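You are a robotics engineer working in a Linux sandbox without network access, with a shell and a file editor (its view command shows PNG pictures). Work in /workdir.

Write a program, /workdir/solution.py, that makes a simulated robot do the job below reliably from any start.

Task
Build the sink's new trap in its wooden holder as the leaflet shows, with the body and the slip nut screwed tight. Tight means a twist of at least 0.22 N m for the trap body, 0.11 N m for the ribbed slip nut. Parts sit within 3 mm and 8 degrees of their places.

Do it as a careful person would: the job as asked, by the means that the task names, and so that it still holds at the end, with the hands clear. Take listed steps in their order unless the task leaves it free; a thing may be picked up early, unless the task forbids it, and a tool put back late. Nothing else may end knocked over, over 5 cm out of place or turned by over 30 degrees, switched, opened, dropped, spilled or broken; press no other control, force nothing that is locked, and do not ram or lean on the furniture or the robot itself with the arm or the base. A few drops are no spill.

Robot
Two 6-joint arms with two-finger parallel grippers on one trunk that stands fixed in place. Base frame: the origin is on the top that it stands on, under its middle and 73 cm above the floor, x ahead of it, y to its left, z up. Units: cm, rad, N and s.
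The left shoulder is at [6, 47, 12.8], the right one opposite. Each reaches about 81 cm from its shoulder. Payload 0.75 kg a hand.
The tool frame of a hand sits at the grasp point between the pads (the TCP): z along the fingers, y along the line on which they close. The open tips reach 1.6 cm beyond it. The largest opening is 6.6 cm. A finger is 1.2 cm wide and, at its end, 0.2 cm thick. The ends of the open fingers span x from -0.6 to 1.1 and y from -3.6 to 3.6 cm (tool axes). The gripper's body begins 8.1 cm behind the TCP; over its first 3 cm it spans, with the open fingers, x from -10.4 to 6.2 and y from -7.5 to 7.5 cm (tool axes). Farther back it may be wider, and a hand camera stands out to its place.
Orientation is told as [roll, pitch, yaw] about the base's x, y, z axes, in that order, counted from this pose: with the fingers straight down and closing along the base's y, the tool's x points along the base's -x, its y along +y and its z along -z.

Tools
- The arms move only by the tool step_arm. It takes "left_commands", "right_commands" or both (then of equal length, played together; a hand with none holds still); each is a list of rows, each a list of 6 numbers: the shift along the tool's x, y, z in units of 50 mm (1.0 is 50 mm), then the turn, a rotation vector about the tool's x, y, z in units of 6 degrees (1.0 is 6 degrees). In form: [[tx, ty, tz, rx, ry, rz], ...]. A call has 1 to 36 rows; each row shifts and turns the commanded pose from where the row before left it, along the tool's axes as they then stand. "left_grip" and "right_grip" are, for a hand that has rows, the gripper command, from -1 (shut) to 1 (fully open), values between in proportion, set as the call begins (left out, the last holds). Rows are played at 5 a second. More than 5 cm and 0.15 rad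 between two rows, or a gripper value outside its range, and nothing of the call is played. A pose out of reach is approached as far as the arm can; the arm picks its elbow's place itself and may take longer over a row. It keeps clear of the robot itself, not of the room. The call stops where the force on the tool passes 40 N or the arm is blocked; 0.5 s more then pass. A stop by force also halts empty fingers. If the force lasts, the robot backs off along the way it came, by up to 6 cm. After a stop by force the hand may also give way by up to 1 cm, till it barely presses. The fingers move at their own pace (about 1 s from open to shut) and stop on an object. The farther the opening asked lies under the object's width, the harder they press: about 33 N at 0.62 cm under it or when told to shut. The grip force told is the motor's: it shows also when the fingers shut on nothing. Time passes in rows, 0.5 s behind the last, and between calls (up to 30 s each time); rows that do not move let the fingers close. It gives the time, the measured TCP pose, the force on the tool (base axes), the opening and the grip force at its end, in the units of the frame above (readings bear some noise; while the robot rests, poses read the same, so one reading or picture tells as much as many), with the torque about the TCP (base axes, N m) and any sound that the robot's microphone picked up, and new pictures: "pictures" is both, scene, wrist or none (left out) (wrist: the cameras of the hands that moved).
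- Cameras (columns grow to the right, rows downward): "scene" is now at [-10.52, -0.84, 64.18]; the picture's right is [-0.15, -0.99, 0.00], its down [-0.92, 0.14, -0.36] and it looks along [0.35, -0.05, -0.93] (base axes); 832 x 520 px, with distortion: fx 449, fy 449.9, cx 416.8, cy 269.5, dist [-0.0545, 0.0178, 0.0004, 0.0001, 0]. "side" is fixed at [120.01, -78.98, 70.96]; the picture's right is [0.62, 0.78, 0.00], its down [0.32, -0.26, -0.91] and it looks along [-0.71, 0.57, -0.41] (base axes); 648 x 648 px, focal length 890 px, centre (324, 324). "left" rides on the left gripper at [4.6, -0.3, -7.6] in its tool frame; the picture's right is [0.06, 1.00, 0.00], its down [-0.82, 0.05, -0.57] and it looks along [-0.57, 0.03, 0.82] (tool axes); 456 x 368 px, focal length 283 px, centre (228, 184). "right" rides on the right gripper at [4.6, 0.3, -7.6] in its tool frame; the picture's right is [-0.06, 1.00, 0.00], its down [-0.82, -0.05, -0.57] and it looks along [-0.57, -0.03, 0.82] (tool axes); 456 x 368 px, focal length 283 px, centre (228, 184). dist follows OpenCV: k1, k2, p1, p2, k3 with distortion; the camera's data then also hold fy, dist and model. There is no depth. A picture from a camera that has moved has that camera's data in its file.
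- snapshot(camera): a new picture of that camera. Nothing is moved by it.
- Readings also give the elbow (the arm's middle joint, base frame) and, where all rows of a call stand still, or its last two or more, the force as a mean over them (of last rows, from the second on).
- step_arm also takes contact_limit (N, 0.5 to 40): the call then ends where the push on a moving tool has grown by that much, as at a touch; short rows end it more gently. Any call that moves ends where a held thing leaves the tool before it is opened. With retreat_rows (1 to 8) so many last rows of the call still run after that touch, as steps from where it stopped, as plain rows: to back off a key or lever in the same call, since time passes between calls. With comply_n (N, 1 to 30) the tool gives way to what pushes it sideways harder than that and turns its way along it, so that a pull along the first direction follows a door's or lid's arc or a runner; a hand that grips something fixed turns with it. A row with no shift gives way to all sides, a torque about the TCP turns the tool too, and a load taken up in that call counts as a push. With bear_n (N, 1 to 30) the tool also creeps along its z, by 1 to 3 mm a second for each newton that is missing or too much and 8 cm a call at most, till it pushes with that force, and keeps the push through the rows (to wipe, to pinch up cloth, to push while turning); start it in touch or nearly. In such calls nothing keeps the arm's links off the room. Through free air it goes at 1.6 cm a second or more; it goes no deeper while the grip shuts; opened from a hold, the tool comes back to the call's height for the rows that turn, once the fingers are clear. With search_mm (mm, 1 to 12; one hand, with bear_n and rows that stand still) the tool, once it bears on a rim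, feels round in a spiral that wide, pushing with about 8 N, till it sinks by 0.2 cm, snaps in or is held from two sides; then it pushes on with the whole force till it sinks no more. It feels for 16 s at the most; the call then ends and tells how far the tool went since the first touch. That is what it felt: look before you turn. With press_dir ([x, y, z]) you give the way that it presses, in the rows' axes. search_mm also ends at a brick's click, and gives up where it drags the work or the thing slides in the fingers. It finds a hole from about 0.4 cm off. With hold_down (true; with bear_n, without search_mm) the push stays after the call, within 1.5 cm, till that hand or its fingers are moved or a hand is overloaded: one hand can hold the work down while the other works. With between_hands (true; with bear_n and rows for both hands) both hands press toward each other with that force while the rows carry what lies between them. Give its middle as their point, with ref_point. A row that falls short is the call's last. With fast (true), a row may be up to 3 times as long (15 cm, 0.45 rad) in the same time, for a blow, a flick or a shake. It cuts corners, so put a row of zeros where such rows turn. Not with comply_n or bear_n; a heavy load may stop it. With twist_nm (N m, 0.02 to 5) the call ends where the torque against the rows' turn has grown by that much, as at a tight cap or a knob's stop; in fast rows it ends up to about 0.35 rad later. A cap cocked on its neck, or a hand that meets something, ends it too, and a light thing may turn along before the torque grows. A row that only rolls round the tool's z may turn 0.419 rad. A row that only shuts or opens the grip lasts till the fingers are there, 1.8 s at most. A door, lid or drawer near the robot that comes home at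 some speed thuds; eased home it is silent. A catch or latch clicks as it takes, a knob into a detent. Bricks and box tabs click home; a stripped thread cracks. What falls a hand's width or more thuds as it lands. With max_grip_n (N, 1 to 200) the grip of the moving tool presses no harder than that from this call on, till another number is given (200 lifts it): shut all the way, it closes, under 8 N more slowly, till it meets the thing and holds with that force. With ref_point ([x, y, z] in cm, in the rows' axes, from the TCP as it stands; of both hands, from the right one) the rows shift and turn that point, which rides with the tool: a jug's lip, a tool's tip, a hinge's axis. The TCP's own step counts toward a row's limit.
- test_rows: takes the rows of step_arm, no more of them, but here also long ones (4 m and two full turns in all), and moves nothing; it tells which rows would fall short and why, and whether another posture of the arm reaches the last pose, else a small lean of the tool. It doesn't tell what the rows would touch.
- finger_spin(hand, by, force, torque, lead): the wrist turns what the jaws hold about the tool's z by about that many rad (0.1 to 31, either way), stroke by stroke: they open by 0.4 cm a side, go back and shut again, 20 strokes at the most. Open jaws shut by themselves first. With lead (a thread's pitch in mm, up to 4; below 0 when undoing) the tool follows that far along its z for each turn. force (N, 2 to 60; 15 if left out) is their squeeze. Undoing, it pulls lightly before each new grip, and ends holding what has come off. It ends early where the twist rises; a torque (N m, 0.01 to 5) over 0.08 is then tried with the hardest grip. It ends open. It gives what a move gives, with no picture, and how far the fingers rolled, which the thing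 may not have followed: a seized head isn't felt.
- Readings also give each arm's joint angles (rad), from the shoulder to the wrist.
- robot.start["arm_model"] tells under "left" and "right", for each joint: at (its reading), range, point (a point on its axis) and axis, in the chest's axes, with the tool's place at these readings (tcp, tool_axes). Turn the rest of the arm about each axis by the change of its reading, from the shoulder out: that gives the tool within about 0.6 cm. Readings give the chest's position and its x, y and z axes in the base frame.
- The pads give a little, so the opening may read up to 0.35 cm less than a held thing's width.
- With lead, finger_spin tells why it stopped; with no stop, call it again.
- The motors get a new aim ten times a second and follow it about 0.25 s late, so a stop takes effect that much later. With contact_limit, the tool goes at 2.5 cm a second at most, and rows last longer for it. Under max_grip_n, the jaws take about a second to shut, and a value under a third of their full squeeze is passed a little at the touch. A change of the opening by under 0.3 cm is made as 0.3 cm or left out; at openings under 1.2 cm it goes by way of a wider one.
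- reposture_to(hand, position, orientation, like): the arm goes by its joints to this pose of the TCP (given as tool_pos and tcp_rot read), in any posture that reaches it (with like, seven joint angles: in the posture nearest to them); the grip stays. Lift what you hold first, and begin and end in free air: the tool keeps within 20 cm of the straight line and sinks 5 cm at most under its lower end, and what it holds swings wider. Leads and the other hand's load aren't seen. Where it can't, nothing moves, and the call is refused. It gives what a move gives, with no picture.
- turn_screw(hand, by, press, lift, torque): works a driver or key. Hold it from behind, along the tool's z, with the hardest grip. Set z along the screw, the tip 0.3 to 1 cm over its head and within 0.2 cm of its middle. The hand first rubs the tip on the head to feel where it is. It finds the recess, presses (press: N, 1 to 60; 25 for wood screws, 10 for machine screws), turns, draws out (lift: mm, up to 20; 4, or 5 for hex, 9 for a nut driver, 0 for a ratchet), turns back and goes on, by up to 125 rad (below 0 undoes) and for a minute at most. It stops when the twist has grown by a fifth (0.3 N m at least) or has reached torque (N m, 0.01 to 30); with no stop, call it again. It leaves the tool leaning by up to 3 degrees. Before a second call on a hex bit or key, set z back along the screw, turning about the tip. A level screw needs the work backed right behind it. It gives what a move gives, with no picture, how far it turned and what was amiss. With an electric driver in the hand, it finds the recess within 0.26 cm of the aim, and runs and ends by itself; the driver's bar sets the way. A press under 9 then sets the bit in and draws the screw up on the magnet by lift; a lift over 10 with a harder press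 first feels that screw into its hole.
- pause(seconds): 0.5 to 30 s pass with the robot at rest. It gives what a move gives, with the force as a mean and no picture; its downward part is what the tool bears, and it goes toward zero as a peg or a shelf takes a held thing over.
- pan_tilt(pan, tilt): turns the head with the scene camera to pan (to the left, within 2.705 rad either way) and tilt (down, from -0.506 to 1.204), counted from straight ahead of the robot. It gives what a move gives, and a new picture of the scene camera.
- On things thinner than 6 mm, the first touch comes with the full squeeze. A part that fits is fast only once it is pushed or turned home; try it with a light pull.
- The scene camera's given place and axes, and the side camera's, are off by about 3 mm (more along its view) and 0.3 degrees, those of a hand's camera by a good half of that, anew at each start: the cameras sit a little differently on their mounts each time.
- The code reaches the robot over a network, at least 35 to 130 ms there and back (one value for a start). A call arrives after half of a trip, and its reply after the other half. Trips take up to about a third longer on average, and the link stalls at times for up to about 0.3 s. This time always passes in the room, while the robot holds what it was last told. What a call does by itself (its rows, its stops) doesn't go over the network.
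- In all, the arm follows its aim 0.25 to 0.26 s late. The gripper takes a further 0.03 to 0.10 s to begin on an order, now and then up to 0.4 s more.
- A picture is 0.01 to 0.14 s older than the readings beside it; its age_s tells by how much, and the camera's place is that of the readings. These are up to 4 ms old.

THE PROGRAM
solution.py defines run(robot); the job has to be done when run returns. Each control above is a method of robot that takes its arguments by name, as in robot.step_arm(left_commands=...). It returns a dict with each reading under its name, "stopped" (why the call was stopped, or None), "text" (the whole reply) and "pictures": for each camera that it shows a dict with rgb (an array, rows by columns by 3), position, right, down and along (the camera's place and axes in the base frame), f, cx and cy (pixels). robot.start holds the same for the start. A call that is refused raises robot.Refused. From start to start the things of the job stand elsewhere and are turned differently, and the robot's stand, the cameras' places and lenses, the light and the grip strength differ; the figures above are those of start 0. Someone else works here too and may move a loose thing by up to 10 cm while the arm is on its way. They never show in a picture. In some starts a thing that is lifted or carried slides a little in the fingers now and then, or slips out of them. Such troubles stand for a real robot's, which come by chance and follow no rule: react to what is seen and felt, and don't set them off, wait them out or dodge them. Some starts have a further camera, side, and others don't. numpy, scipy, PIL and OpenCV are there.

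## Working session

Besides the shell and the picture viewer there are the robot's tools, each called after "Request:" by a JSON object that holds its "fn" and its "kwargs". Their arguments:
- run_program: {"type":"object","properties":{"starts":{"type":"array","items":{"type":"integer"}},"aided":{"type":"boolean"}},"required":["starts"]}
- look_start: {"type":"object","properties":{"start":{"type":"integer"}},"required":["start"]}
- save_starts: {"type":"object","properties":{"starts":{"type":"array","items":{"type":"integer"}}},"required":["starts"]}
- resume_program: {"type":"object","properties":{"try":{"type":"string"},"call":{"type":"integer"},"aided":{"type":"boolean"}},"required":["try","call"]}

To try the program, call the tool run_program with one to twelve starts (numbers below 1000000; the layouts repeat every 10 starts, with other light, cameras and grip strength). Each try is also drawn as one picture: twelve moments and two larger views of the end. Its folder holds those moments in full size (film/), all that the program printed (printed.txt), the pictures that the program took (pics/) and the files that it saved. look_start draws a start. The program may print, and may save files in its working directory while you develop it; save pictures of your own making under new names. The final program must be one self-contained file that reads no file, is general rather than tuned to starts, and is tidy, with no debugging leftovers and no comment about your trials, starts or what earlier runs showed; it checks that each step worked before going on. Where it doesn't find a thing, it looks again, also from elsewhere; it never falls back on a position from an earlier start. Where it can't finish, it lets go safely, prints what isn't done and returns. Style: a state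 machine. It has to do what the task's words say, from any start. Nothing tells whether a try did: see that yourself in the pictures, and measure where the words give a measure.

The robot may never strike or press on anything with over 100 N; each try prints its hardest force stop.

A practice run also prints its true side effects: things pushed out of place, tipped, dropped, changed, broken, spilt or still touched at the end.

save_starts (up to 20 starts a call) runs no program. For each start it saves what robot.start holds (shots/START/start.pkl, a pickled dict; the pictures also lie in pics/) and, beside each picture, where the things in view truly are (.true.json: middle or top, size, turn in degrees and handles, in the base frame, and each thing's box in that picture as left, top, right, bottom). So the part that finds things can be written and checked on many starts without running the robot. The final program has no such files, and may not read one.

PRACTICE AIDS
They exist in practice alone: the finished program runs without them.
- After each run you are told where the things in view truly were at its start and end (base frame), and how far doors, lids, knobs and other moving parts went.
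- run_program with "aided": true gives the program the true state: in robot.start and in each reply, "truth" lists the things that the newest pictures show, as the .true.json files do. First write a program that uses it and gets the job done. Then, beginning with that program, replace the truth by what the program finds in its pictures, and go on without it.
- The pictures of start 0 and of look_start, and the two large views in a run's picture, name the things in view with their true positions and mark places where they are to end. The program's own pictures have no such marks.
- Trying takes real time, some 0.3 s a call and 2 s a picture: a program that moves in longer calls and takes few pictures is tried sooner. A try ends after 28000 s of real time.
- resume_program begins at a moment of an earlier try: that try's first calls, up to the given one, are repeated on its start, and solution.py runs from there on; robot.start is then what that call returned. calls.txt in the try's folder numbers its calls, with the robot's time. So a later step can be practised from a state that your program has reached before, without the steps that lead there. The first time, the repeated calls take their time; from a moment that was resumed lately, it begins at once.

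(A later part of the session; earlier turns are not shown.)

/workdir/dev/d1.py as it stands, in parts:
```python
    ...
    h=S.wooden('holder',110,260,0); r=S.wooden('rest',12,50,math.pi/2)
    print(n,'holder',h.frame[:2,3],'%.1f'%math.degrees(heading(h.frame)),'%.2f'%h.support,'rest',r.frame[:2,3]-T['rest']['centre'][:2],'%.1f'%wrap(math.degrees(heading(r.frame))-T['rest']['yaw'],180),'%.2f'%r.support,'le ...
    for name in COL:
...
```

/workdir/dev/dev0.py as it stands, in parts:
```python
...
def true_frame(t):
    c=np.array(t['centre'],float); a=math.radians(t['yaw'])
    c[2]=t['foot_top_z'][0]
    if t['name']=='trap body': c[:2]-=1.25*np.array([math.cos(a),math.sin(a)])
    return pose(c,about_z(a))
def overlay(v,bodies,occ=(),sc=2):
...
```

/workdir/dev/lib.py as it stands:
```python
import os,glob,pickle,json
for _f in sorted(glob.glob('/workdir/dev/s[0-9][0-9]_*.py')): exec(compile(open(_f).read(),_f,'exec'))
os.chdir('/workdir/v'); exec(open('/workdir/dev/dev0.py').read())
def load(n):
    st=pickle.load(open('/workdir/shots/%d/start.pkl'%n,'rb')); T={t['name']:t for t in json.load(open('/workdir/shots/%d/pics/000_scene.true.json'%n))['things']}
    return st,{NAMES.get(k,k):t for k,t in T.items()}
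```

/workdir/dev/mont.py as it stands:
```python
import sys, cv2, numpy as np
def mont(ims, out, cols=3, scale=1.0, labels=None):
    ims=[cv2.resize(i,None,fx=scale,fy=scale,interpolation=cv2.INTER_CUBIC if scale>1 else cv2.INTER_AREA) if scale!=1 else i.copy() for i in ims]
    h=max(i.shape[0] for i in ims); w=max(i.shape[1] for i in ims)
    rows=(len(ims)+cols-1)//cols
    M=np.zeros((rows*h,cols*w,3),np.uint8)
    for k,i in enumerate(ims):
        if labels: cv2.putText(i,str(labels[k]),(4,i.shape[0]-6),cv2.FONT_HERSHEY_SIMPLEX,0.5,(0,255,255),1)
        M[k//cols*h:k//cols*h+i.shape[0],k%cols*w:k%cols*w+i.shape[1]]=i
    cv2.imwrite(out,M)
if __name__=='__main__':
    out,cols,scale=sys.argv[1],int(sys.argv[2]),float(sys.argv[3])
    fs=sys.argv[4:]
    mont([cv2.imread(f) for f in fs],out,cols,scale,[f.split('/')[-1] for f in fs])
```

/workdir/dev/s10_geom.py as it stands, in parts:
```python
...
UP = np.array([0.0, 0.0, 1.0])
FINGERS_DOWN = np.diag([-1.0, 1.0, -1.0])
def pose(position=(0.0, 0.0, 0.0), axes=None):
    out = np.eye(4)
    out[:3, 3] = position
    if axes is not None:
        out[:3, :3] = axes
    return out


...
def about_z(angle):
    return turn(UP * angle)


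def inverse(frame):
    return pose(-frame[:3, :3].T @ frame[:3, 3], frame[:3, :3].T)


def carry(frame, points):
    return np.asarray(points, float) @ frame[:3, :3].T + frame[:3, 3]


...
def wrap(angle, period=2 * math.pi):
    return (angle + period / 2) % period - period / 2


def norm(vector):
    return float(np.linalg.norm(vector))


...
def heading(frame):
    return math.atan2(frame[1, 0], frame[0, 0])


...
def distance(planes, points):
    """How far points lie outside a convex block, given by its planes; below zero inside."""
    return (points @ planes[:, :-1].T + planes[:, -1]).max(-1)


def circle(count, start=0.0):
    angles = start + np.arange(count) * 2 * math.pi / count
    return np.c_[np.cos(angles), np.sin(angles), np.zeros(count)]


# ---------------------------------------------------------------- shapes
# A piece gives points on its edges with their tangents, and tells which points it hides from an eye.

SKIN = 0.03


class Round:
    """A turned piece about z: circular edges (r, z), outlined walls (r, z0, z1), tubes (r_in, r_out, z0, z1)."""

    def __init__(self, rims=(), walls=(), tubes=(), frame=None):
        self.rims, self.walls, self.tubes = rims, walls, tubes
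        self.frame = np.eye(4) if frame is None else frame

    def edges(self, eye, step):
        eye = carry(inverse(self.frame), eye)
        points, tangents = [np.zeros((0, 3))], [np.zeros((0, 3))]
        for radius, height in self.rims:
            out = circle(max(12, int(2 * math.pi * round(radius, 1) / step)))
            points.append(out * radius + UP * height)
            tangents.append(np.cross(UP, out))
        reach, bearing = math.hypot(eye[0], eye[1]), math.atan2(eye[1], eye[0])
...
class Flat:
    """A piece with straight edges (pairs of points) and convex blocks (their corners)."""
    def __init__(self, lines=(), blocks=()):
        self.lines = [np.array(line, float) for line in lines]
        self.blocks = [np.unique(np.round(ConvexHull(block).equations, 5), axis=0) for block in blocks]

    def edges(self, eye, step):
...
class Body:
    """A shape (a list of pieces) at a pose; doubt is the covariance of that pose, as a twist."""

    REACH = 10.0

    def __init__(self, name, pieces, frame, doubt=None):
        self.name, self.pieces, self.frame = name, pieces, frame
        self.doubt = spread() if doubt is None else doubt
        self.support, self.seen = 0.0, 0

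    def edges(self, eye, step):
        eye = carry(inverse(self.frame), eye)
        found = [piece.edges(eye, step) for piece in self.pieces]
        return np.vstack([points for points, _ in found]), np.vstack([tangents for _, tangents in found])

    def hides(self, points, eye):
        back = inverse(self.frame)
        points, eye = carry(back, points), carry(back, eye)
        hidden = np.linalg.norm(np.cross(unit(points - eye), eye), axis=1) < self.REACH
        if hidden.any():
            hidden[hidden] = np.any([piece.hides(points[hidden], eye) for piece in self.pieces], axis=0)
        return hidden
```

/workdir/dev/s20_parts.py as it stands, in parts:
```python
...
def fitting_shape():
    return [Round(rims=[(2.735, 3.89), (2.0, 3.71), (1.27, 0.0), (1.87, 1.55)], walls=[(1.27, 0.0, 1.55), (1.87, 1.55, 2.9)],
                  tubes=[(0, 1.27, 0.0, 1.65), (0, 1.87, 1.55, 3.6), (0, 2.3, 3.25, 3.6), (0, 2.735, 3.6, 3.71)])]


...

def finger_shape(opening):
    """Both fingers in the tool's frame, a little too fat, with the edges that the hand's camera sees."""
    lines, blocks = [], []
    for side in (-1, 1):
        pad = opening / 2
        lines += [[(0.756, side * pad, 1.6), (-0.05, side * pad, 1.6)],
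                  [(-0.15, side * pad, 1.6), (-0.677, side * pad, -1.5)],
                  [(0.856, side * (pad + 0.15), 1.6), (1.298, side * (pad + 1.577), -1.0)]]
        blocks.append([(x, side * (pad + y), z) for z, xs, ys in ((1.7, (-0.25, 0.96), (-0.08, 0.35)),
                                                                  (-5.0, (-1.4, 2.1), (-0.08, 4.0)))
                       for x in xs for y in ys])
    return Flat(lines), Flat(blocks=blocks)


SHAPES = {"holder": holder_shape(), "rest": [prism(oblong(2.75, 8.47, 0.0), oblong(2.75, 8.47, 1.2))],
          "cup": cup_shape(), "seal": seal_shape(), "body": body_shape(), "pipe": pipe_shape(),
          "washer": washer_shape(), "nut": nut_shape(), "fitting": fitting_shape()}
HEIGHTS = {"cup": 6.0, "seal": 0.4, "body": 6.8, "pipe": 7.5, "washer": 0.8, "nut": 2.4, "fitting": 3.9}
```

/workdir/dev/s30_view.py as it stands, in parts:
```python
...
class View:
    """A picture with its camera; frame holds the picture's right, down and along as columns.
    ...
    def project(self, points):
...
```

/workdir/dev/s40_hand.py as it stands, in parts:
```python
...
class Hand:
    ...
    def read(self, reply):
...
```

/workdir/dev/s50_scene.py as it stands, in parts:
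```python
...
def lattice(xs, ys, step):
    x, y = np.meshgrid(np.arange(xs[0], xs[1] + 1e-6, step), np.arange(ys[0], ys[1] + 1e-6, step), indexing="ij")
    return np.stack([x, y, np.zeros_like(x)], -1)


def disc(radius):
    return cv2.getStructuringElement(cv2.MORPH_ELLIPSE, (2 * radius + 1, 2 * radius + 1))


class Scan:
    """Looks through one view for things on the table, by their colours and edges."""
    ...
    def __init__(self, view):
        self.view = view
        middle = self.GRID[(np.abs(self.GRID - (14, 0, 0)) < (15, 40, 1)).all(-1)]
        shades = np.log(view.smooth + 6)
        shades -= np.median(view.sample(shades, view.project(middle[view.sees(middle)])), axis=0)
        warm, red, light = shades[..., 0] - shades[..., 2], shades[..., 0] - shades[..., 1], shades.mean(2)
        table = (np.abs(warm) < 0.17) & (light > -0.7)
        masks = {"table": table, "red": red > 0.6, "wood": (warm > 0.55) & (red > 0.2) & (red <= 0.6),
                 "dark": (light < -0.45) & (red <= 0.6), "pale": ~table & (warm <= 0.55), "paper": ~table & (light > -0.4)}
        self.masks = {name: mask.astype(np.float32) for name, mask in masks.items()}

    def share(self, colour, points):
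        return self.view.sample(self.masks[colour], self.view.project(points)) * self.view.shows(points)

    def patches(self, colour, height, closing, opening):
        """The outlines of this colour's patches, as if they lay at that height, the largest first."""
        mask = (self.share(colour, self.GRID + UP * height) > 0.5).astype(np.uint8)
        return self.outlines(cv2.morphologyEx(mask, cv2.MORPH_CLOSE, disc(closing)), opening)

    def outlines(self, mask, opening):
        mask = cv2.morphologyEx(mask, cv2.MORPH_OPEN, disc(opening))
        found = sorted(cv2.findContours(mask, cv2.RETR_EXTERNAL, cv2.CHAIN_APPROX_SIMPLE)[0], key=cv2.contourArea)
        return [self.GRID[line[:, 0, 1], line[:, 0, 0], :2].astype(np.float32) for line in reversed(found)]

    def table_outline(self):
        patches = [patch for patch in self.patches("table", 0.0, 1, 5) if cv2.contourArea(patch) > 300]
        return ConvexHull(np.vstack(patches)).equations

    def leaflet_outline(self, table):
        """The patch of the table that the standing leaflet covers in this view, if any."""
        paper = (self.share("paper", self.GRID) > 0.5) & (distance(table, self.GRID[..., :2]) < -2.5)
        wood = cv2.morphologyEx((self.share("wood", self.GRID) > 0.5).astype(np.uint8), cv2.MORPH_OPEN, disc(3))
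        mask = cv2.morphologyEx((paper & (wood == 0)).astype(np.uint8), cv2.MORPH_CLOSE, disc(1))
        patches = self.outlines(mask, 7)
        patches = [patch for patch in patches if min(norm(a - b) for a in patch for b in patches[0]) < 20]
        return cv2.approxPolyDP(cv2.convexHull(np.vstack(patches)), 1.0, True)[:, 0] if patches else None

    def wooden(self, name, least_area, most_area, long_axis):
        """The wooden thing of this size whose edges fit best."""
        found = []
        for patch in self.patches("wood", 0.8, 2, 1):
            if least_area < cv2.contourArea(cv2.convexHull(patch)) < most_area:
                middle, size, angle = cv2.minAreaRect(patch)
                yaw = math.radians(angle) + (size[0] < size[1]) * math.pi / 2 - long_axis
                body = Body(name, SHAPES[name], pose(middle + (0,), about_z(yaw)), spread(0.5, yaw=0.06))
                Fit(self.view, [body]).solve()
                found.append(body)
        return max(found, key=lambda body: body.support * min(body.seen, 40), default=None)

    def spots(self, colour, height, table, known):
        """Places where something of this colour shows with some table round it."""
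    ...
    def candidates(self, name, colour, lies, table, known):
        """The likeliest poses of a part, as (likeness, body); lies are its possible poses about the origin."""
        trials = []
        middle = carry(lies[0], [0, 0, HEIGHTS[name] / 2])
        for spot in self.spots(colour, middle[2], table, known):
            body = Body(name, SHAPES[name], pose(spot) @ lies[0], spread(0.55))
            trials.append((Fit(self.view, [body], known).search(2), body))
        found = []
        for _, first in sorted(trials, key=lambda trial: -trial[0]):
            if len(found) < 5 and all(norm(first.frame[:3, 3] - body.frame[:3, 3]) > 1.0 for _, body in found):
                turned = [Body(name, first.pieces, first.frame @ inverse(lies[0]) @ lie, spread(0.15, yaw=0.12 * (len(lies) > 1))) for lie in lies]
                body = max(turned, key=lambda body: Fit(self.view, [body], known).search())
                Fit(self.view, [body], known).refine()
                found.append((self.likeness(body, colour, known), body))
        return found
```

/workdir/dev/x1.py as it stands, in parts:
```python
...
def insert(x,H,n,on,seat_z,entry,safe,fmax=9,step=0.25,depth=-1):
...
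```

```bash
cd /workdir/dev; cat >> lib.py <<'EOF'
import sys; sys.path.insert(0,'/workdir/dev')
from mont import mont
def tool_frame(r,h): return pose(r[h+'_tool_pos'],Rotation.from_euler('xyz',r[h+'_tcp_rot']).as_matrix()@FINGERS_DOWN)
EOF
sed -i "s/T\['rest'\]/T['seal']/g" d1.py; python3 d1.py 0 1 3 5
```

```text
0 holder [ 9.02 -9.91] 89.5 0.62 rest [0.04 0.19] -0.6 0.68 leaf [[-19.0, -31.0], [-14.5, -29.5], [-12.5, -26.0], [-11.5, -7.0], [-14.0, -3.5], [-17.0, -4.0], [-19.0, -8.5], [-21.5, -24.5], [-21.0, -29.5]] None
    cup 0.74/0.84 cup(0.0) 0.32/0.45 fitting(1.0) 0.27/0.41 body(0.3)  1.3s
    seal 0.72/0.86 seal(0.2) 0.14/0.27 -(52.1) 0.00/0.41 nut(1.0)  0.6s
    body 0.67/0.74 body(0.1) 0.30/0.37 cup(0.2) 0.16/0.27 fitting(0.3) yaw -1 1.8s
    pipe 0.62/0.71 pipe(0.2) 0.17/0.36 -(11.0) 0.09/0.22 nut(3.1)  1.0s
    washer 0.75/0.82 washer(0.1) 0.29/0.60 washer(0.6) 0.05/0.20 washer(0.9)  0.1s
    nut 0.64/0.75 nut(0.3) 0.41/0.52 fitting(1.3) 0.29/0.51 cup(2.3)  1.2s
    fitting 0.62/0.69 fitting(0.2) 0.28/0.44 nut(0.2) 0.28/0.42 cup(1.3)  1.2s
1 holder [16.05  4.86] 89.7 0.84 rest [ 0.08 -0.19] 0.1 0.55 leaf [[30.5, -7.5], [52.5, -10.5], [57.0, -9.0], [57.5, 22.0], [53.5, 42.5], [51.5, 44.0], [47.5, 43.5], [29.0, 35.0], [28.0, -4.0]] [37.6, 14.2, 13.3]
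    cup 0.72/0.74 cup(0.1) 0.25/0.34 body(0.4) 0.23/0.33 nut(1.7)  1.2s
    seal 0.13/0.30 seal(0.2) 0.10/0.36 seal(0.8) 0.00/0.21 nut(0.5)  0.4s
    body 0.62/0.65 body(0.3) 0.29/0.45 cup(0.2) 0.14/0.27 nut(1.8) yaw 0 1.5s
    pipe 0.60/0.71 pipe(0.2) 0.11/0.29 cup(0.8) 0.11/0.29 nut(2.7)  0.9s
    washer 0.70/0.74 washer(0.2) 0.01/0.12 washer(1.1)  0.1s
    nut 0.72/0.81 nut(0.1) 0.32/0.58 -(4.0) 0.19/0.34 cup(0.7)  1.0s
    fitting 0.51/0.54 fitting(0.1) 0.42/0.59 cup(0.7) 0.30/0.38 nut(1.3)  1.0s
3 holder [16.06  5.06] 89.8 0.82 rest [0.04 0.2 ] -0.1 0.47 leaf [[55.5, 34.0], [43.0, 31.0], [40.0, 27.0], [41.0, -11.5], [44.5, -13.5], [48.5, -13.0], [58.0, -2.0], [58.0, 30.5]] [49.5, 8.7, 13.3]
    cup 0.56/0.72 cup(0.2) 0.37/0.45 fitting(0.3) 0.30/0.44 body(0.1)  1.2s
    seal 0.47/0.64 seal(0.2) 0.00/0.49 cup(3.4) 0.00/0.36 nut(0.7)  0.5s
    body 0.63/0.66 body(0.2) 0.23/0.39 cup(0.2) 0.23/0.33 fitting(0.2) yaw 2 1.4s
    pipe 0.71/0.76 pipe(0.1) 0.12/0.28 nut(3.2) 0.05/0.30 body(0.4)  0.8s
    washer 0.60/0.63 washer(0.1) 0.01/0.07 washer(1.0) 0.00/0.00 -(4.2)  0.1s
    nut 0.71/0.80 nut(0.1) 0.31/0.47 fitting(0.9) 0.23/0.60 body(3.1)  0.9s
    fitting 0.62/0.68 fitting(0.2) 0.30/0.33 nut(1.3) 0.24/0.38 nut(0.3)  1.1s
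5 holder [15.75  5.18] 90.1 0.82 rest [-0.34  0.11] -0.3 0.56 leaf [[31.5, -8.0], [46.0, -9.5], [57.0, -3.0], [56.5, 35.5], [55.5, 42.5], [53.5, 44.0], [30.0, 34.0], [29.0, -4.5]] [39.1, 13.1, 13.3]
    cup 0.78/0.79 cup(0.3) 0.29/0.36 fitting(0.5) 0.28/0.44 body(0.4)  1.2s
    seal 0.46/0.61 seal(0.5) 0.00/0.42 nut(0.3) 0.00/0.57 body(1.3)  0.4s
    body 0.78/0.83 body(0.2) 0.27/0.42 cup(0.6) 0.21/0.35 fitting(0.7) yaw -1 1.5s
    pipe 0.39/0.65 pipe(0.4) 0.15/0.35 nut(3.2) 0.12/0.24 -(4.0)  0.8s
    washer 0.66/0.78 washer(0.2)  0.1s
    nut 0.71/0.81 nut(0.3) 0.35/0.49 fitting(0.6) 0.23/0.48 cup(1.8)  0.9s
    fitting 0.58/0.62 fitting(0.3) 0.36/0.56 cup(1.1) 0.30/0.37 nut(1.8)  1.0s
```

```bash
cd /workdir/dev; python3 - <<'EOF'
p='/workdir/dev/s10_geom.py'; s=open(p).read()
s=s.replace('''# A piece gives points on its edges with their tangents, and tells which points it hides from an eye.

SKIN = 0.03
''','''# A piece gives points on its edges with their tangents, and tells which points it hides from an eye.
# Its bulk lies within its convex blocks, which are spanned by its corners.

SKIN = 0.03


def planes_round(points):
    return np.unique(np.round(ConvexHull(points).equations, 5), axis=0)
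''')
s=s.replace('''        self.frame = np.eye(4) if frame is None else frame

    def edges(self, eye, step):
        eye = carry(inverse(self.frame), eye)
        points, tangents = [np.zeros((0, 3))]''','''        self.frame = np.eye(4) if frame is None else frame
        rings = [circle(12) * outer * 1.02 + UP * height
                 for _, outer, low, high in tubes for height in np.linspace(low, high, 2 + int((high - low) / 2.5))]
        self.corners = carry(self.frame, np.reshape(rings, (-1, 3)))
        self.blocks = [planes_round(self.corners)] if tubes else []

    def edges(self, eye, step):
        eye = carry(inverse(self.frame), eye)
        points, tangents = [np.zeros((0, 3))]''')
s=s.replace('''        self.blocks = [np.unique(np.round(ConvexHull(block).equations, 5), axis=0) for block in blocks]
''','''        self.corners = np.vstack([np.zeros((0, 3))] + list(blocks))
        self.blocks = [planes_round(block) for block in blocks]
''')
s=s.replace('''    REACH = 10.0

''','')
s=s.replace('''        self.support, self.seen = 0.0, 0

''','''        self.corners = np.vstack([piece.corners for piece in pieces])
        self.radius = np.linalg.norm(self.corners, axis=1).max(initial=0.0)
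        self.support, self.seen = 0.0, 0

''').replace('self.REACH','self.radius')
s=s.rstrip()+'''

    def clearance(self, points):
        """How far the nearest of these points is from it, about."""
        points = carry(inverse(self.frame), points)
        points = points[np.linalg.norm(points, axis=1) < self.radius + ROOMY]
        return min(distance(planes, points).min(initial=ROOMY) for piece in self.pieces for planes in piece.blocks)


'''
s=s.replace('SKIN = 0.03\n','SKIN = 0.03\nROOMY = 4.0\n')
open(p,'w').write(s)

p='/workdir/dev/s20_parts.py'; s=open(p).read()
s=s.replace('''def finger_shape(''','''def leaflet_shape():
    """It leans back along x from its bottom edge."""
    return [Flat(blocks=[[(x, y, z) for x, z in ((0, 0), (19.3, 0), (13.5, 26.5), (19.3, 26.5)) for y in (-21, 21)]])]


def post(foot, top, radius):
    return np.vstack([circle(10) * radius + end for end in (foot, top)])


def finger_shape(''')
s=s.replace('''"fitting": fitting_shape()}''','''"fitting": fitting_shape(),
          "leaflet": leaflet_shape(),
          "pole": [Flat(blocks=[post((0, 0, 0), (0, 0, 4), 5.2), post((0, 0, 4), (-0.5, 0, 11), 3.8),
                                post((-1, 0, 11), (-10, 0, 55), 2.2)])],
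          "arm foot": [Flat(blocks=[post((0, 0, 0), (0, 0, 1.5), 11.0), post((0, 0, 0), (0, 0, 16), 6.5),
                                    post((-11, 0, 0), (-11, 0, 5), 7.0)])]}''')
open(p,'w').write(s)

p='/workdir/dev/s50_scene.py'; s=open(p).read()
a=s.index("    def patches(self"); b=s.index("    def wooden(")
s=s[:a]+'''    def patches(self, colour, height, closing, opening):
        """The outlines of this colour's patches, as if they lay at that height."""
        mask = (self.share(colour, self.GRID + UP * height) > 0.5).astype(np.uint8)
        mask = cv2.morphologyEx(cv2.morphologyEx(mask, cv2.MORPH_CLOSE, disc(closing)), cv2.MORPH_OPEN, disc(opening))
        lines = cv2.findContours(mask, cv2.RETR_EXTERNAL, cv2.CHAIN_APPROX_SIMPLE)[0]
        return [self.GRID[line[:, 0, 1], line[:, 0, 0], :2].astype(np.float32) for line in lines]

    def table_outline(self):
        return planes_round(np.vstack([patch for patch in self.patches("table", 0.0, 1, 5)
                                       if cv2.contourArea(patch) > 300]).astype(float))

    def leaflet(self, table):
        """Its bottom edge is a long line with table before it and paper behind."""
        blue = self.share("table", self.GRID)
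        paper = self.share("paper", self.GRID) * (distance(table, self.GRID[..., :2]) < -2) - blue
        best, found = 0.12, None
        for yaw in np.radians(np.arange(0, 360, 3)):
            along, across, _ = np.moveaxis(lattice((-22, 22), (-22, 22), self.STEP) @ about_z(yaw), -1, 0)
            strips = [(np.abs(along - side) < 1.25) & (np.abs(across) < 21) for side in (1.25, -1.25)]
            behind, before = (cv2.filter2D(mask.astype(np.float32), -1, strip / strip.sum())
                              for mask, strip in zip((paper, blue), strips))
            score = behind * before * (self.GRID @ about_z(yaw)[:, 0] > 0)
            if score.max() > best:
                best = score.max()
                found = Body("leaflet", SHAPES["leaflet"], pose(self.GRID.reshape(-1, 3)[score.argmax()], about_z(yaw)))
        return found

'''+s[b:]
s=s.replace('(light < -0.45) & (red <= 0.6)','(light < cv2.blur(light, (15, 15)) - 0.15) & (light < -0.15) & (red <= 0.6)')
open(p,'w').write(s)
EOF
cat > d1.py <<'EOF'
exec(open('/workdir/dev/lib.py').read())
import sys,time
COL=dict(cup='pale',seal='dark',body='pale',pipe='pale',washer='red',nut='pale',fitting='pale')
for n in map(int,sys.argv[1:]):
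    st,T=load(n); v=View(st['pictures']['scene']); t0=time.time(); S=Scan(v); tab=S.table_outline(); lf=S.leaflet(tab); t1=time.time()-t0
    h=S.wooden('holder',110,260,0); r=S.wooden('rest',12,50,math.pi/2)
    known=[h,Body('pole',SHAPES['pole'],pose())]+[Body('f',SHAPES['arm foot'],pose((6,y,0))) for y in (47,-47)]+([lf] if lf else [])
    out=''
    for name in COL:
        lies=[pose((0,0,1.2*(name=='seal')),about_z(a)) for a in (np.arange(24)*math.pi/12 if name=='body' else [0])]
        C=sorted(S.candidates(name,COL[name],lies,tab,known),key=lambda c:-c[0])
        if name not in T: out+=' %s ?'%name; continue
        tf=true_frame(T[name]); d=lambda b:norm(tf[:2,3]-b.frame[:2,3])
        out+=' %s %.2f/%.2f'%(name[:3],max([s for s,b in C if d(b)<0.8],default=0),max([s for s,b in C if d(b)>2],default=0))
        if name=='body' and abs(wrap(heading(C[0][1].frame)-heading(tf)))>.1: out+='YAW'
    L=T.get('trap leaflet'); le=''
    if lf and L: le=np.round(carry(inverse(lf.frame),L['centre'])[:2]-[9.65,0],1)
    print(n,'h %.1f %.1f %.0f %.2f'%(*h.frame[:2,3],math.degrees(heading(h.frame)),h.support),'r %.1f %.0f %.2f'%(norm(r.frame[:2,3]-T['seal']['centre'][:2]),wrap(math.degrees(heading(r.frame))-T['seal']['yaw'],180),r.support),'L',lf and (lf.frame[:2,3].tolist(),round(math.degrees(heading(lf.frame)))),le,out,'%.1f %.1fs'%(t1,time.time()-t0),flush=True)
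EOF
export OMP_NUM_THREADS=1 OPENBLAS_NUM_THREADS=1; (python3 d1.py $(seq 0 14) > /tmp/a.txt 2>&1 &  python3 d1.py $(seq 15 29) > /tmp/b.txt 2>&1; wait); cat /tmp/a.txt /tmp/b.txt
```

```text
0 h 9.0 -9.9 89 0.62 r 0.2 -1 0.68 L ([-11.5, -7.0], 177)   cup 0.74/0.32 sea 0.73/0.17 bod 0.67/0.30 pip 0.62/0.41 was 0.75/0.00 nut 0.65/0.41 fit 0.62/0.28 1.0 8.5s
1 h 16.0 4.9 90 0.84 r 0.2 0 0.55 L ([28.0, 13.5], 0) [-0.   0.7]  cup 0.72/0.28 sea 0.15/0.01 bod 0.63/0.36 pip 0.60/0.11 was 0.70/0.00 nut 0.74/0.32 fit 0.51/0.42 0.8 7.6s
2 h 11.4 9.9 90 0.59 r 0.6 -0 0.62 L ([31.5, 12.5], 3) [-0.4 -0.1]  cup 0.71/0.30 sea 0.48/0.03 bod 0.72/0.20 pip 0.63/0.32 was 0.70/0.00 nut 0.68/0.22 fit 0.52/0.39 0.9 9.6s
3 h 16.1 5.1 90 0.82 r 0.2 -0 0.47 L ([40.0, 9.5], 0) [-0.2 -0.8]  cup 0.66/0.37 sea 0.53/0.02 bod 0.63/0.25 pip 0.71/0.13 was 0.58/0.01 nut 0.71/0.29 fit 0.62/0.27 0.9 8.1s
4 h 10.7 -0.0 90 0.80 r 0.4 0 0.69 L ([30.0, -3.5], 0) [-0.3  0.8]  cup 0.82/0.34 sea 0.61/0.16 bod 0.00/0.39YAW pip 0.77/0.12 was 0.71/0.00 nut 0.71/0.38 fit 0.56/0.45 1.0 7.8s
5 h 15.7 5.2 90 0.82 r 0.4 -0 0.56 L ([29.0, 13.0], 0) [0.5 0.1]  cup 0.78/0.28 sea 0.47/0.06 bod 0.77/0.27 pip 0.66/0.15 was 0.70/0.00 nut 0.71/0.36 fit 0.58/0.36 0.8 7.8s
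6 h 9.2 9.9 90 0.65 r 0.4 0 0.71 L ([-10.5, 8.5], 177)   cup 0.73/0.32 sea 0.75/0.06 bod 0.69/0.34 pip 0.78/0.15 was 0.70/0.00 nut 0.59/0.25 fit 0.56/0.32 0.9 8.4s
7 h 13.5 -5.0 90 0.68 r 0.5 0 0.67 L ([-8.5, 3.5], -174)   cup 0.70/0.37 sea 0.65/0.09 bod 0.69/0.24 pip 0.51/0.15 was 0.49/0.00 nut 0.65/0.29 fit 0.00/0.39 0.8 7.9s
8 h 15.4 -5.5 90 0.83 r 0.9 0 0.50 L ([38.5, 0.5], 3)   cup 0.75/0.42 sea 0.00/0.08 bod 0.82/0.36 pip 0.69/0.11 was 0.63/0.00 nut 0.00/0.26 fit 0.00/0.35 0.8 6.6s
9 h 14.4 -5.2 90 0.67 r 0.4 -2 0.54 L ([-7.0, -10.0], -177)   cup 0.61/0.20 sea 0.69/0.01 bod 0.49/0.19YAW pip 0.63/0.17 was 0.60/0.00 nut 0.64/0.30 fit 0.58/0.31 0.6 6.1s
10 h 8.9 -10.1 90 0.63 r 0.2 -1 0.76 L ([-12.0, -9.0], 177)   cup 0.73/0.26 sea 0.69/0.00 bod 0.66/0.29 pip 0.58/0.09 was 0.68/0.00 nut 0.64/0.38 fit 0.54/0.25 0.7 6.3s
11 h 16.2 5.2 90 0.84 r 0.2 1 0.56 L ([28.5, 14.0], 0) [-0.5  0.2]  cup 0.83/0.35 sea 0.62/0.09 bod 0.80/0.32 pip 0.77/0.11 was 0.79/0.00 nut 0.73/0.31 fit 0.70/0.31 0.7 6.2s
12 h 11.4 10.1 90 0.80 r 0.3 -0 0.62 L ([31.5, 13.0], 3) [-0.5 -0.6]  cup 0.74/0.30 sea 0.61/0.05 bod 0.77/0.25 pip 0.75/0.22 was 0.82/0.00 nut 0.68/0.24 fit 0.54/0.32 0.6 6.6s
13 h 16.1 4.6 90 0.79 r 0.4 1 0.58 L ([40.0, 9.0], 0) [-0.2 -0.3]  cup 0.66/0.34 sea 0.52/0.11 bod 0.78/0.26 pip 0.79/0.13 was 0.69/0.00 nut 0.76/0.32 fit 0.71/0.39 0.6 5.9s
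14 h 10.8 0.1 90 0.79 r 0.4 0 0.65 L ([30.0, -2.0], 0)   cup 0.79/0.50 sea 0.61/0.12 bod 0.78/0.36 pip 0.00/0.10 was 0.74/0.00 nut 0.71/0.38 fit 0.66/0.42 0.7 6.4s
15 h 16.2 5.4 90 0.84 r 0.6 -1 0.59 L ([30.0, 13.0], 0) [-0.5  0.1]  cup 0.77/0.42 sea 0.43/0.08 bod 0.76/0.36 pip 0.71/0.15 was 0.87/0.00 nut 0.70/0.40 fit 0.57/0.31 1.1 8.7s
16 h 9.0 10.1 90 0.57 r 0.3 0 0.67 L ([-10.5, 10.0], 177)   cup 0.60/0.21 sea 0.17/0.04 bod 0.49/0.23YAW pip 0.47/0.14 was 0.48/0.00 nut 0.62/0.26 fit 0.00/0.41 0.8 8.3s
17 h 14.4 -4.7 90 0.64 r 35.5 -88 0.43 L ([-7.5, 3.5], -174)   cup 0.54/0.30 sea 0.45/0.05 bod 0.68/0.17 pip 0.50/0.15 was 0.32/0.00 nut 0.62/0.31 fit 0.00/0.42 0.9 9.3s
18 h 16.0 -5.2 90 0.82 r 0.2 -0 0.62 L ([39.5, 0.5], 3)   cup 0.79/0.41 sea 0.56/0.07 bod 0.82/0.34 pip 0.72/0.10 was 0.72/0.00 nut 0.77/0.29 fit 0.56/0.41 0.9 8.2s
19 h 14.2 -4.4 90 0.64 r 0.5 -1 0.53 L ([-7.5, -10.0], -177)   cup 0.68/0.22 sea 0.72/0.01 bod 0.65/0.30 pip 0.00/0.18 was 0.78/0.00 nut 0.60/0.35 fit 0.62/0.26 1.0 8.3s
20 h 9.2 -10.1 90 0.68 r 0.3 -1 0.74 L ([-11.5, -8.0], 177)   cup 0.75/0.29 sea 0.67/0.04 bod 0.67/0.20 pip 0.52/0.27 was 0.50/0.00 nut 0.64/0.32 fit 0.61/0.34 0.8 8.5s
21 h 16.1 4.7 89 0.80 r 0.6 0 0.73 L ([28.0, 13.5], 0) [-0.   0.7]  cup 0.84/0.32 sea 0.62/0.13 bod 0.00/0.33 pip 0.77/0.12 was 0.72/0.00 nut 0.73/0.31 fit 0.61/0.39 0.9 7.1s
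22 h 10.6 10.0 90 0.60 r 0.7 -0 0.73 L ([31.0, 12.0], 3) [0.1 0.4]  cup 0.75/0.38 sea 0.57/0.05 bod 0.72/0.29 pip 0.79/0.11 was 0.81/0.00 nut 0.68/0.34 fit 0.59/0.40 0.8 8.5s
23 h 15.8 5.1 90 0.83 r 0.2 0 0.56 L ([39.5, 9.0], 0) [ 0.3 -0.3]  cup 0.68/0.39 sea 0.53/0.03 bod 0.74/0.26 pip 0.67/0.41 was 0.64/0.00 nut 0.75/0.35 fit 0.68/0.31 0.8 6.3s
24 h 10.8 0.5 90 0.79 r 0.5 0 0.61 L ([30.0, -3.0], 0) [-0.3  0.3]  cup 0.82/0.33 sea 0.58/0.17 bod 0.00/0.50YAW pip 0.82/0.52 was 0.63/0.01 nut 0.75/0.40 fit 0.77/0.33 0.6 5.5s
25 h 16.3 5.3 90 0.85 r 0.5 -0 0.67 L ([30.0, 14.0], 0) [-0.5 -0.9]  cup 0.77/0.44 sea 0.58/0.04 bod 0.62/0.28YAW pip 0.60/0.32 was 0.00/0.00 nut 0.74/0.30 fit 0.55/0.31 0.6 5.7s
26 h 9.3 9.9 90 0.55 r 0.2 0 0.70 L ([-10.0, 10.0], 177)   cup 0.72/0.30 sea 0.74/0.05 bod 0.59/0.30YAW pip 0.64/0.13 was 0.73/0.01 nut 0.61/0.22 fit 0.52/0.27 0.7 6.5s
27 h 13.7 -5.1 90 0.66 r 0.1 0 0.69 L ([-8.5, 5.0], -174)   cup 0.64/0.33 sea 0.66/0.08 bod 0.69/0.22 pip 0.65/0.12 was 0.51/0.00 nut 0.61/0.30 fit 0.00/0.35 0.7 5.9s
28 h 15.9 -5.3 90 0.86 r 0.3 0 0.45 L ([39.0, 1.0], 3)   cup 0.74/0.37 sea 0.57/0.04 bod 0.75/0.44 pip 0.65/0.32 was 0.58/0.00 nut 0.76/0.25 fit 0.48/0.40 0.6 5.8s
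29 h 13.8 -5.1 90 0.75 r 0.2 -1 0.56 L ([-8.0, -8.5], -177)   cup 0.68/0.19 sea 0.76/0.01 bod 0.55/0.26YAW pip 0.67/0.25 was 0.74/0.00 nut 0.64/0.28 fit 0.61/0.27 0.7 6.5s
```

```bash
cd /workdir/dev; cat > d2.py <<'EOF'
exec(open('/workdir/dev/lib.py').read())
import sys,time
COL=dict(cup='pale',seal='dark',body='pale',pipe='pale',washer='red',nut='pale',fitting='pale')
ims=[]
for a in sys.argv[1:]:
    n,name=a.split(':'); st,T=load(int(n)); v=View(st['pictures']['scene']); S=Scan(v); tab=S.table_outline(); lf=S.leaflet(tab)
    h=S.wooden('holder',110,260,0)
    known=[h,Body('pole',SHAPES['pole'],pose())]+[Body('f',SHAPES['arm foot'],pose((6,y,0))) for y in (47,-47)]+([lf] if lf else [])
    lies=[pose((0,0,1.2*(name=='seal')),about_z(a)) for a in (np.arange(24)*math.pi/12 if name=='body' else [0])]
    C=sorted(S.candidates(name,COL[name],lies,tab,known),key=lambda c:-c[0]); tf=true_frame(T[name])
    sp=S.spots(COL[name],carry(lies[0],[0,0,HEIGHTS[name]/2])[2],tab,known)
    print(a,'spots',len(sp),'nearest',np.linalg.norm(sp[:,:2]-tf[:2,3],axis=1).min().round(1),[(round(s,2),round(b.support,2),(b.frame[:2,3]-tf[:2,3]).round(1).tolist(),round(math.degrees(wrap(heading(b.frame)-heading(tf))))) for s,b in C[:4]])
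    b=min(C,key=lambda c:norm(c[1].frame[:2,3]-tf[:2,3]))[1]
    im=overlay(v,[b],sc=3); m=cv2.resize((S.masks[COL[name]]*255).astype(np.uint8),None,fx=3,fy=3,interpolation=0)
    p=(v.project(tf[:3,3]+UP*2)*3).astype(int); y0=max(0,p[1]-120); x0=max(0,p[0]-120)
    ims.append(np.vstack([im[y0:y0+240,x0:x0+240],cv2.cvtColor(m[y0:y0+240,x0:x0+240],8)]))
cv2.imwrite('/workdir/v/m.jpg',np.vstack([np.hstack(ims[i:i+6]) for i in range(0,len(ims),6)]))
EOF
python3 d2.py 1:seal 16:seal 4:body 21:body 7:fitting 16:fitting 14:pipe 19:pipe 25:washer 9:body 8:nut 26:body
```

```text
1:seal spots 134 nearest 1.2 [(np.float64(0.16), 0.36, [0.5, -0.7], 59), (np.float64(0.15), 0.3, [-0.1, 0.2], 59), (np.float64(0.01), 0.21, [3.5, -43.3], 59), (np.float64(0.0), 0.55, [-10.6, -15.5], 59)]
16:seal spots 119 nearest 2.5 [(np.float64(0.17), 0.35, [0.3, 0.5], -54), (np.float64(0.04), 0.34, [16.3, -9.6], -54), (np.float64(0.02), 0.43, [18.5, 16.5], -54), (np.float64(0.0), 0.53, [20.2, 2.8], -54)]
4:body spots 218 nearest 10.3 [(np.float64(0.39), 0.49, [10.5, -3.6], -29), (np.float64(0.33), 0.38, [11.2, -3.1], -44), (np.float64(0.2), 0.33, [15.8, -29.8], 91), (np.float64(0.18), 0.31, [4.0, -43.5], 47)]
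21:body spots 210 nearest 1.5 [(np.float64(0.72), 0.74, [0.3, -0.8], -2), (np.float64(0.33), 0.45, [-21.5, -32.7], 37), (np.float64(0.29), 0.46, [-22.0, -32.7], 62), (np.float64(0.19), 0.42, [-9.2, -57.8], 2)]
7:fitting spots 269 nearest 1.3 [(np.float64(0.4), 0.56, [-22.3, -32.0], -140), (np.float64(0.31), 0.39, [-19.7, 7.2], -140), (np.float64(0.3), 0.48, [1.1, -47.5], -140), (np.float64(0.29), 0.43, [-19.6, 8.3], -140)]
16:fitting spots 279 nearest 0.7 [(np.float64(0.41), 0.46, [-0.9, -16.8], 167), (np.float64(0.39), 0.59, [1.1, -29.8], 167), (np.float64(0.3), 0.45, [-0.1, -16.6], 167), (np.float64(0.19), 0.31, [-2.2, -42.1], 167)]
14:pipe spots 266 nearest 2.2 [(np.float64(0.1), 0.2, [0.9, -18.3], 172), (np.float64(0.04), 0.31, [-3.3, 24.0], 172), (np.float64(0.02), 0.31, [18.8, -8.4], 172), (np.float64(0.0), 0.0, [-0.2, 0.1], 172)]
19:pipe spots 281 nearest 1.0 [(np.float64(0.76), 0.87, [0.3, 0.8], 0), (np.float64(0.18), 0.28, [-27.3, -46.6], 0), (np.float64(0.13), 0.37, [11.2, -66.6], 0), (np.float64(0.12), 0.29, [6.3, -9.7], 0)]Traceback (most recent call last):
  File "/workdir/dev/d2.py", line 12, in <module>
    print(a,'spots',len(sp),'nearest',np.linalg.norm(sp[:,:2]-tf[:2,3],axis=1).min().round(1),[(round(s,2),round(b.support,2),(b.frame[:2,3]-tf[:2,3]).round(1).tolist(),round(math.degrees(wrap(heading(b.frame)-heading(tf))))) for s,b in C[:4]])
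                                      ~~~~~~~~~~~~~~~~~~~~~~~~~~~~~~~~~~~~~~~~~~~~^^
    return umr_minimum(a, axis, None, out, keepdims, initial, where)
ValueError: zero-size array to reduction operation minimum which has no identity
```

View /workdir/v/m.jpg

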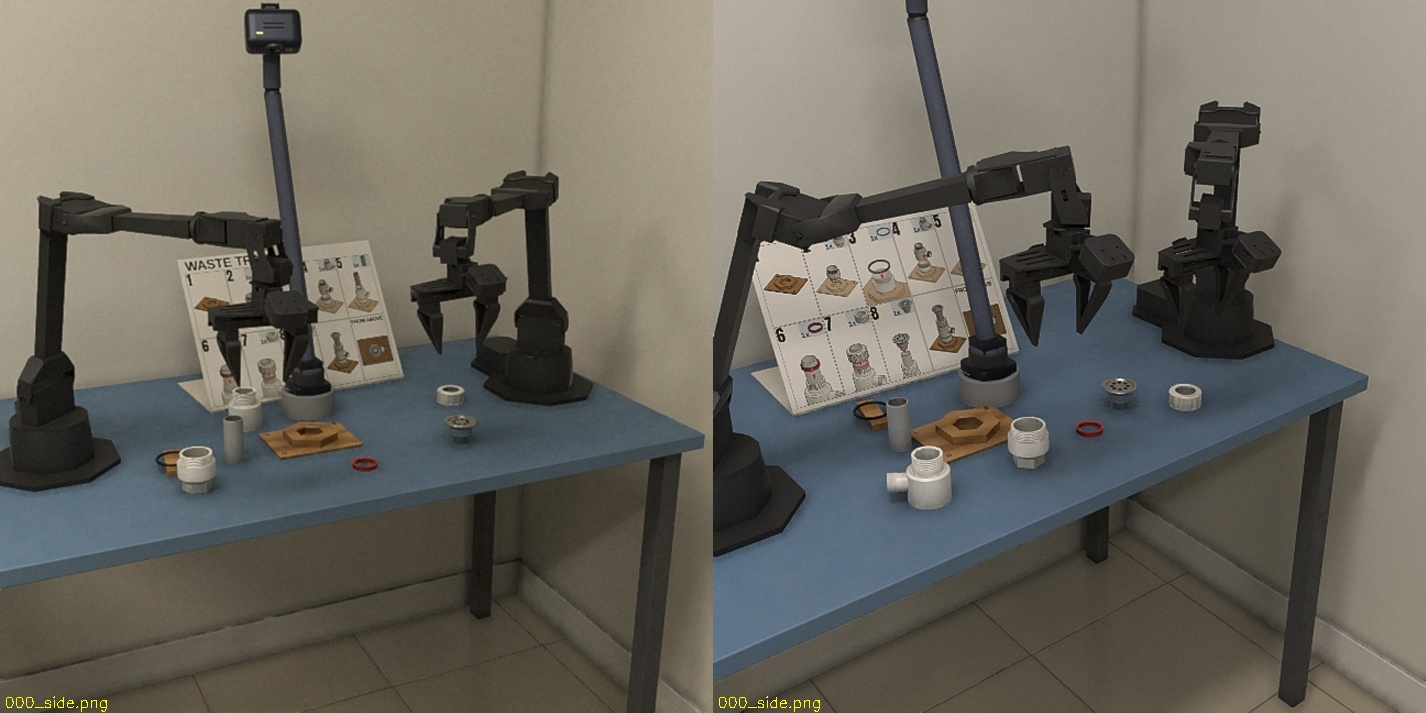

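```bash
cd /workdir/dev; python3 - <<'EOF'
exec(open('/workdir/dev/lib.py').read())
for n in (0,1,3,4,7,8,14,21):
    st,T=load(n); v=View(st['pictures']['scene']); print(n,st['head pan, tilt'],v.eye,st['chest position'])
EOF
python3 - <<'EOF'
p='/workdir/dev/s20_parts.py'; s=open(p).read()
s=s.replace("post((-1, 0, 11), (-10, 0, 55), 2.2)","post((-0.8, 0, 11), (-13, 0, 50), 2.0)")
open(p,'w').write(s)
p='/workdir/dev/s50_scene.py'; s=open(p).read()
s=s.replace('> 300]','> 30]').replace('''        masks = {"table": table, "red": red > 0.6, "wood": (warm > 0.55) & (red > 0.2) & (red <= 0.6),''','''        reddish = (red > 0.35) & (red > 0.65 * warm)
        masks = {"table": table, "red": reddish, "wood": (warm > 0.55) & (red > 0.2) & ~reddish,''').replace("(red <= 0.6)","~reddish").replace('len(found) < 5','len(found) < 8')
open(p,'w').write(s)
EOF
python3 d2.py 1:seal 16:seal 4:body 21:body 7:fitting 16:fitting 14:pipe 19:pipe 25:washer 9:body 8:nut 26:body | sed 's/np.float64//g'
```

```text
0 [-0.152, 1.206] [-10.52  -0.84  64.18] [0.0, 0.01, 12.78]
1 [0.417, 1.058] [-9.98  2.68 65.09] [-0.01, 0.01, 12.8]
3 [0.288, 1.162] [-10.36   1.66  64.44] [-0.03, -0.01, 12.8]
4 [-0.279, 1.201] [-10.62  -1.53  64.21] [0.01, -0.02, 12.8]
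7 [-0.236, 1.159] [-10.27  -1.37  64.46] [0.01, 0.0, 12.81]
8 [-0.157, 1.079] [-9.62 -1.01 64.95] [0.0, -0.0, 12.81]
14 [0.049, 1.201] [-10.41   0.27  64.21] [-0.0, 0.01, 12.81]
21 [0.524, 1.072] [-10.37   3.25  65.  ] [0.01, 0.01, 12.81]
1:seal spots 138 nearest 1.2 [((0.17), 0.38, [0.5, -0.7], 59), ((0.15), 0.3, [-0.1, 0.2], 59), ((0.05), 0.28, [2.7, -28.1], 59), ((0.01), 0.33, [3.3, -42.6], 59)]
16:seal spots 131 nearest 1.1 [((0.62), 0.72, [-0.0, 0.3], -54), ((0.04), 0.34, [16.3, -9.6], -54), ((0.02), 0.34, [17.2, -9.5], -54), ((0.02), 0.42, [18.5, 16.5], -54)]
4:body spots 248 nearest 1.0 [((0.79), 0.87, [-0.3, -0.1], 0), ((0.29), 0.45, [10.5, -3.6], -110), ((0.26), 0.36, [11.2, -3.1], -132), ((0.2), 0.33, [15.8, -29.8], 91)]
21:body spots 231 nearest 1.5 [((0.72), 0.74, [0.3, -0.8], -2), ((0.33), 0.45, [-21.5, -32.7], 38), ((0.3), 0.47, [-22.0, -32.7], 62), ((0.25), 0.29, [4.3, -46.0], -164)]
7:fitting spots 280 nearest 1.3 [((0.49), 0.61, [-0.4, -0.1], -140), ((0.4), 0.56, [-22.3, -32.0], -140), ((0.31), 0.39, [-19.7, 7.2], -140), ((0.3), 0.48, [1.1, -47.5], -140)]
16:fitting spots 296 nearest 0.7 [((0.41), 0.46, [-0.9, -16.8], 167), ((0.39), 0.59, [1.1, -29.8], 167), ((0.3), 0.45, [-0.1, -16.6], 167), ((0.28), 0.38, [0.1, -0.2], 167)]
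14:pipe spots 283 nearest 0.3 [((0.75), 0.83, [-0.2, -0.0], 172), ((0.15), 0.25, [42.1, -14.3], 172), ((0.11), 0.22, [0.9, -18.3], 172), ((0.06), 0.42, [-3.1, 24.2], 172)]
19:pipe spots 284 nearest 1.0 [((0.76), 0.87, [0.3, 0.8], 0), ((0.27), 0.3, [-27.5, -44.1], 0), ((0.18), 0.28, [-27.3, -46.6], 0), ((0.13), 0.37, [11.2, -66.6], 0)]
25:washer spots 4 nearest 1.6 [((0.85), 0.89, [0.3, 0.4], 69)]
9:body spots 320 nearest 0.5 [((0.49), 0.59, [0.5, -0.2], -108), ((0.17), 0.22, [-5.9, 22.2], -93), ((0.13), 0.23, [-0.9, 40.0], -79), ((0.13), 0.25, [-41.0, 55.9], 117)]
8:nut spots 236 nearest 0.4 [((0.75), 0.81, [-0.6, -0.5], -34), ((0.26), 0.36, [4.6, 14.1], -34), ((0.26), 0.49, [-21.6, 16.9], -34), ((0.26), 0.56, [-26.4, 38.2], -34)]
26:body spots 250 nearest 0.4 [((0.59), 0.74, [0.1, -0.1], -15), ((0.3), 0.36, [3.3, 11.8], 73), ((0.18), 0.29, [2.3, 12.1], 5), ((0.15), 0.33, [1.2, 24.6], 163)]
```

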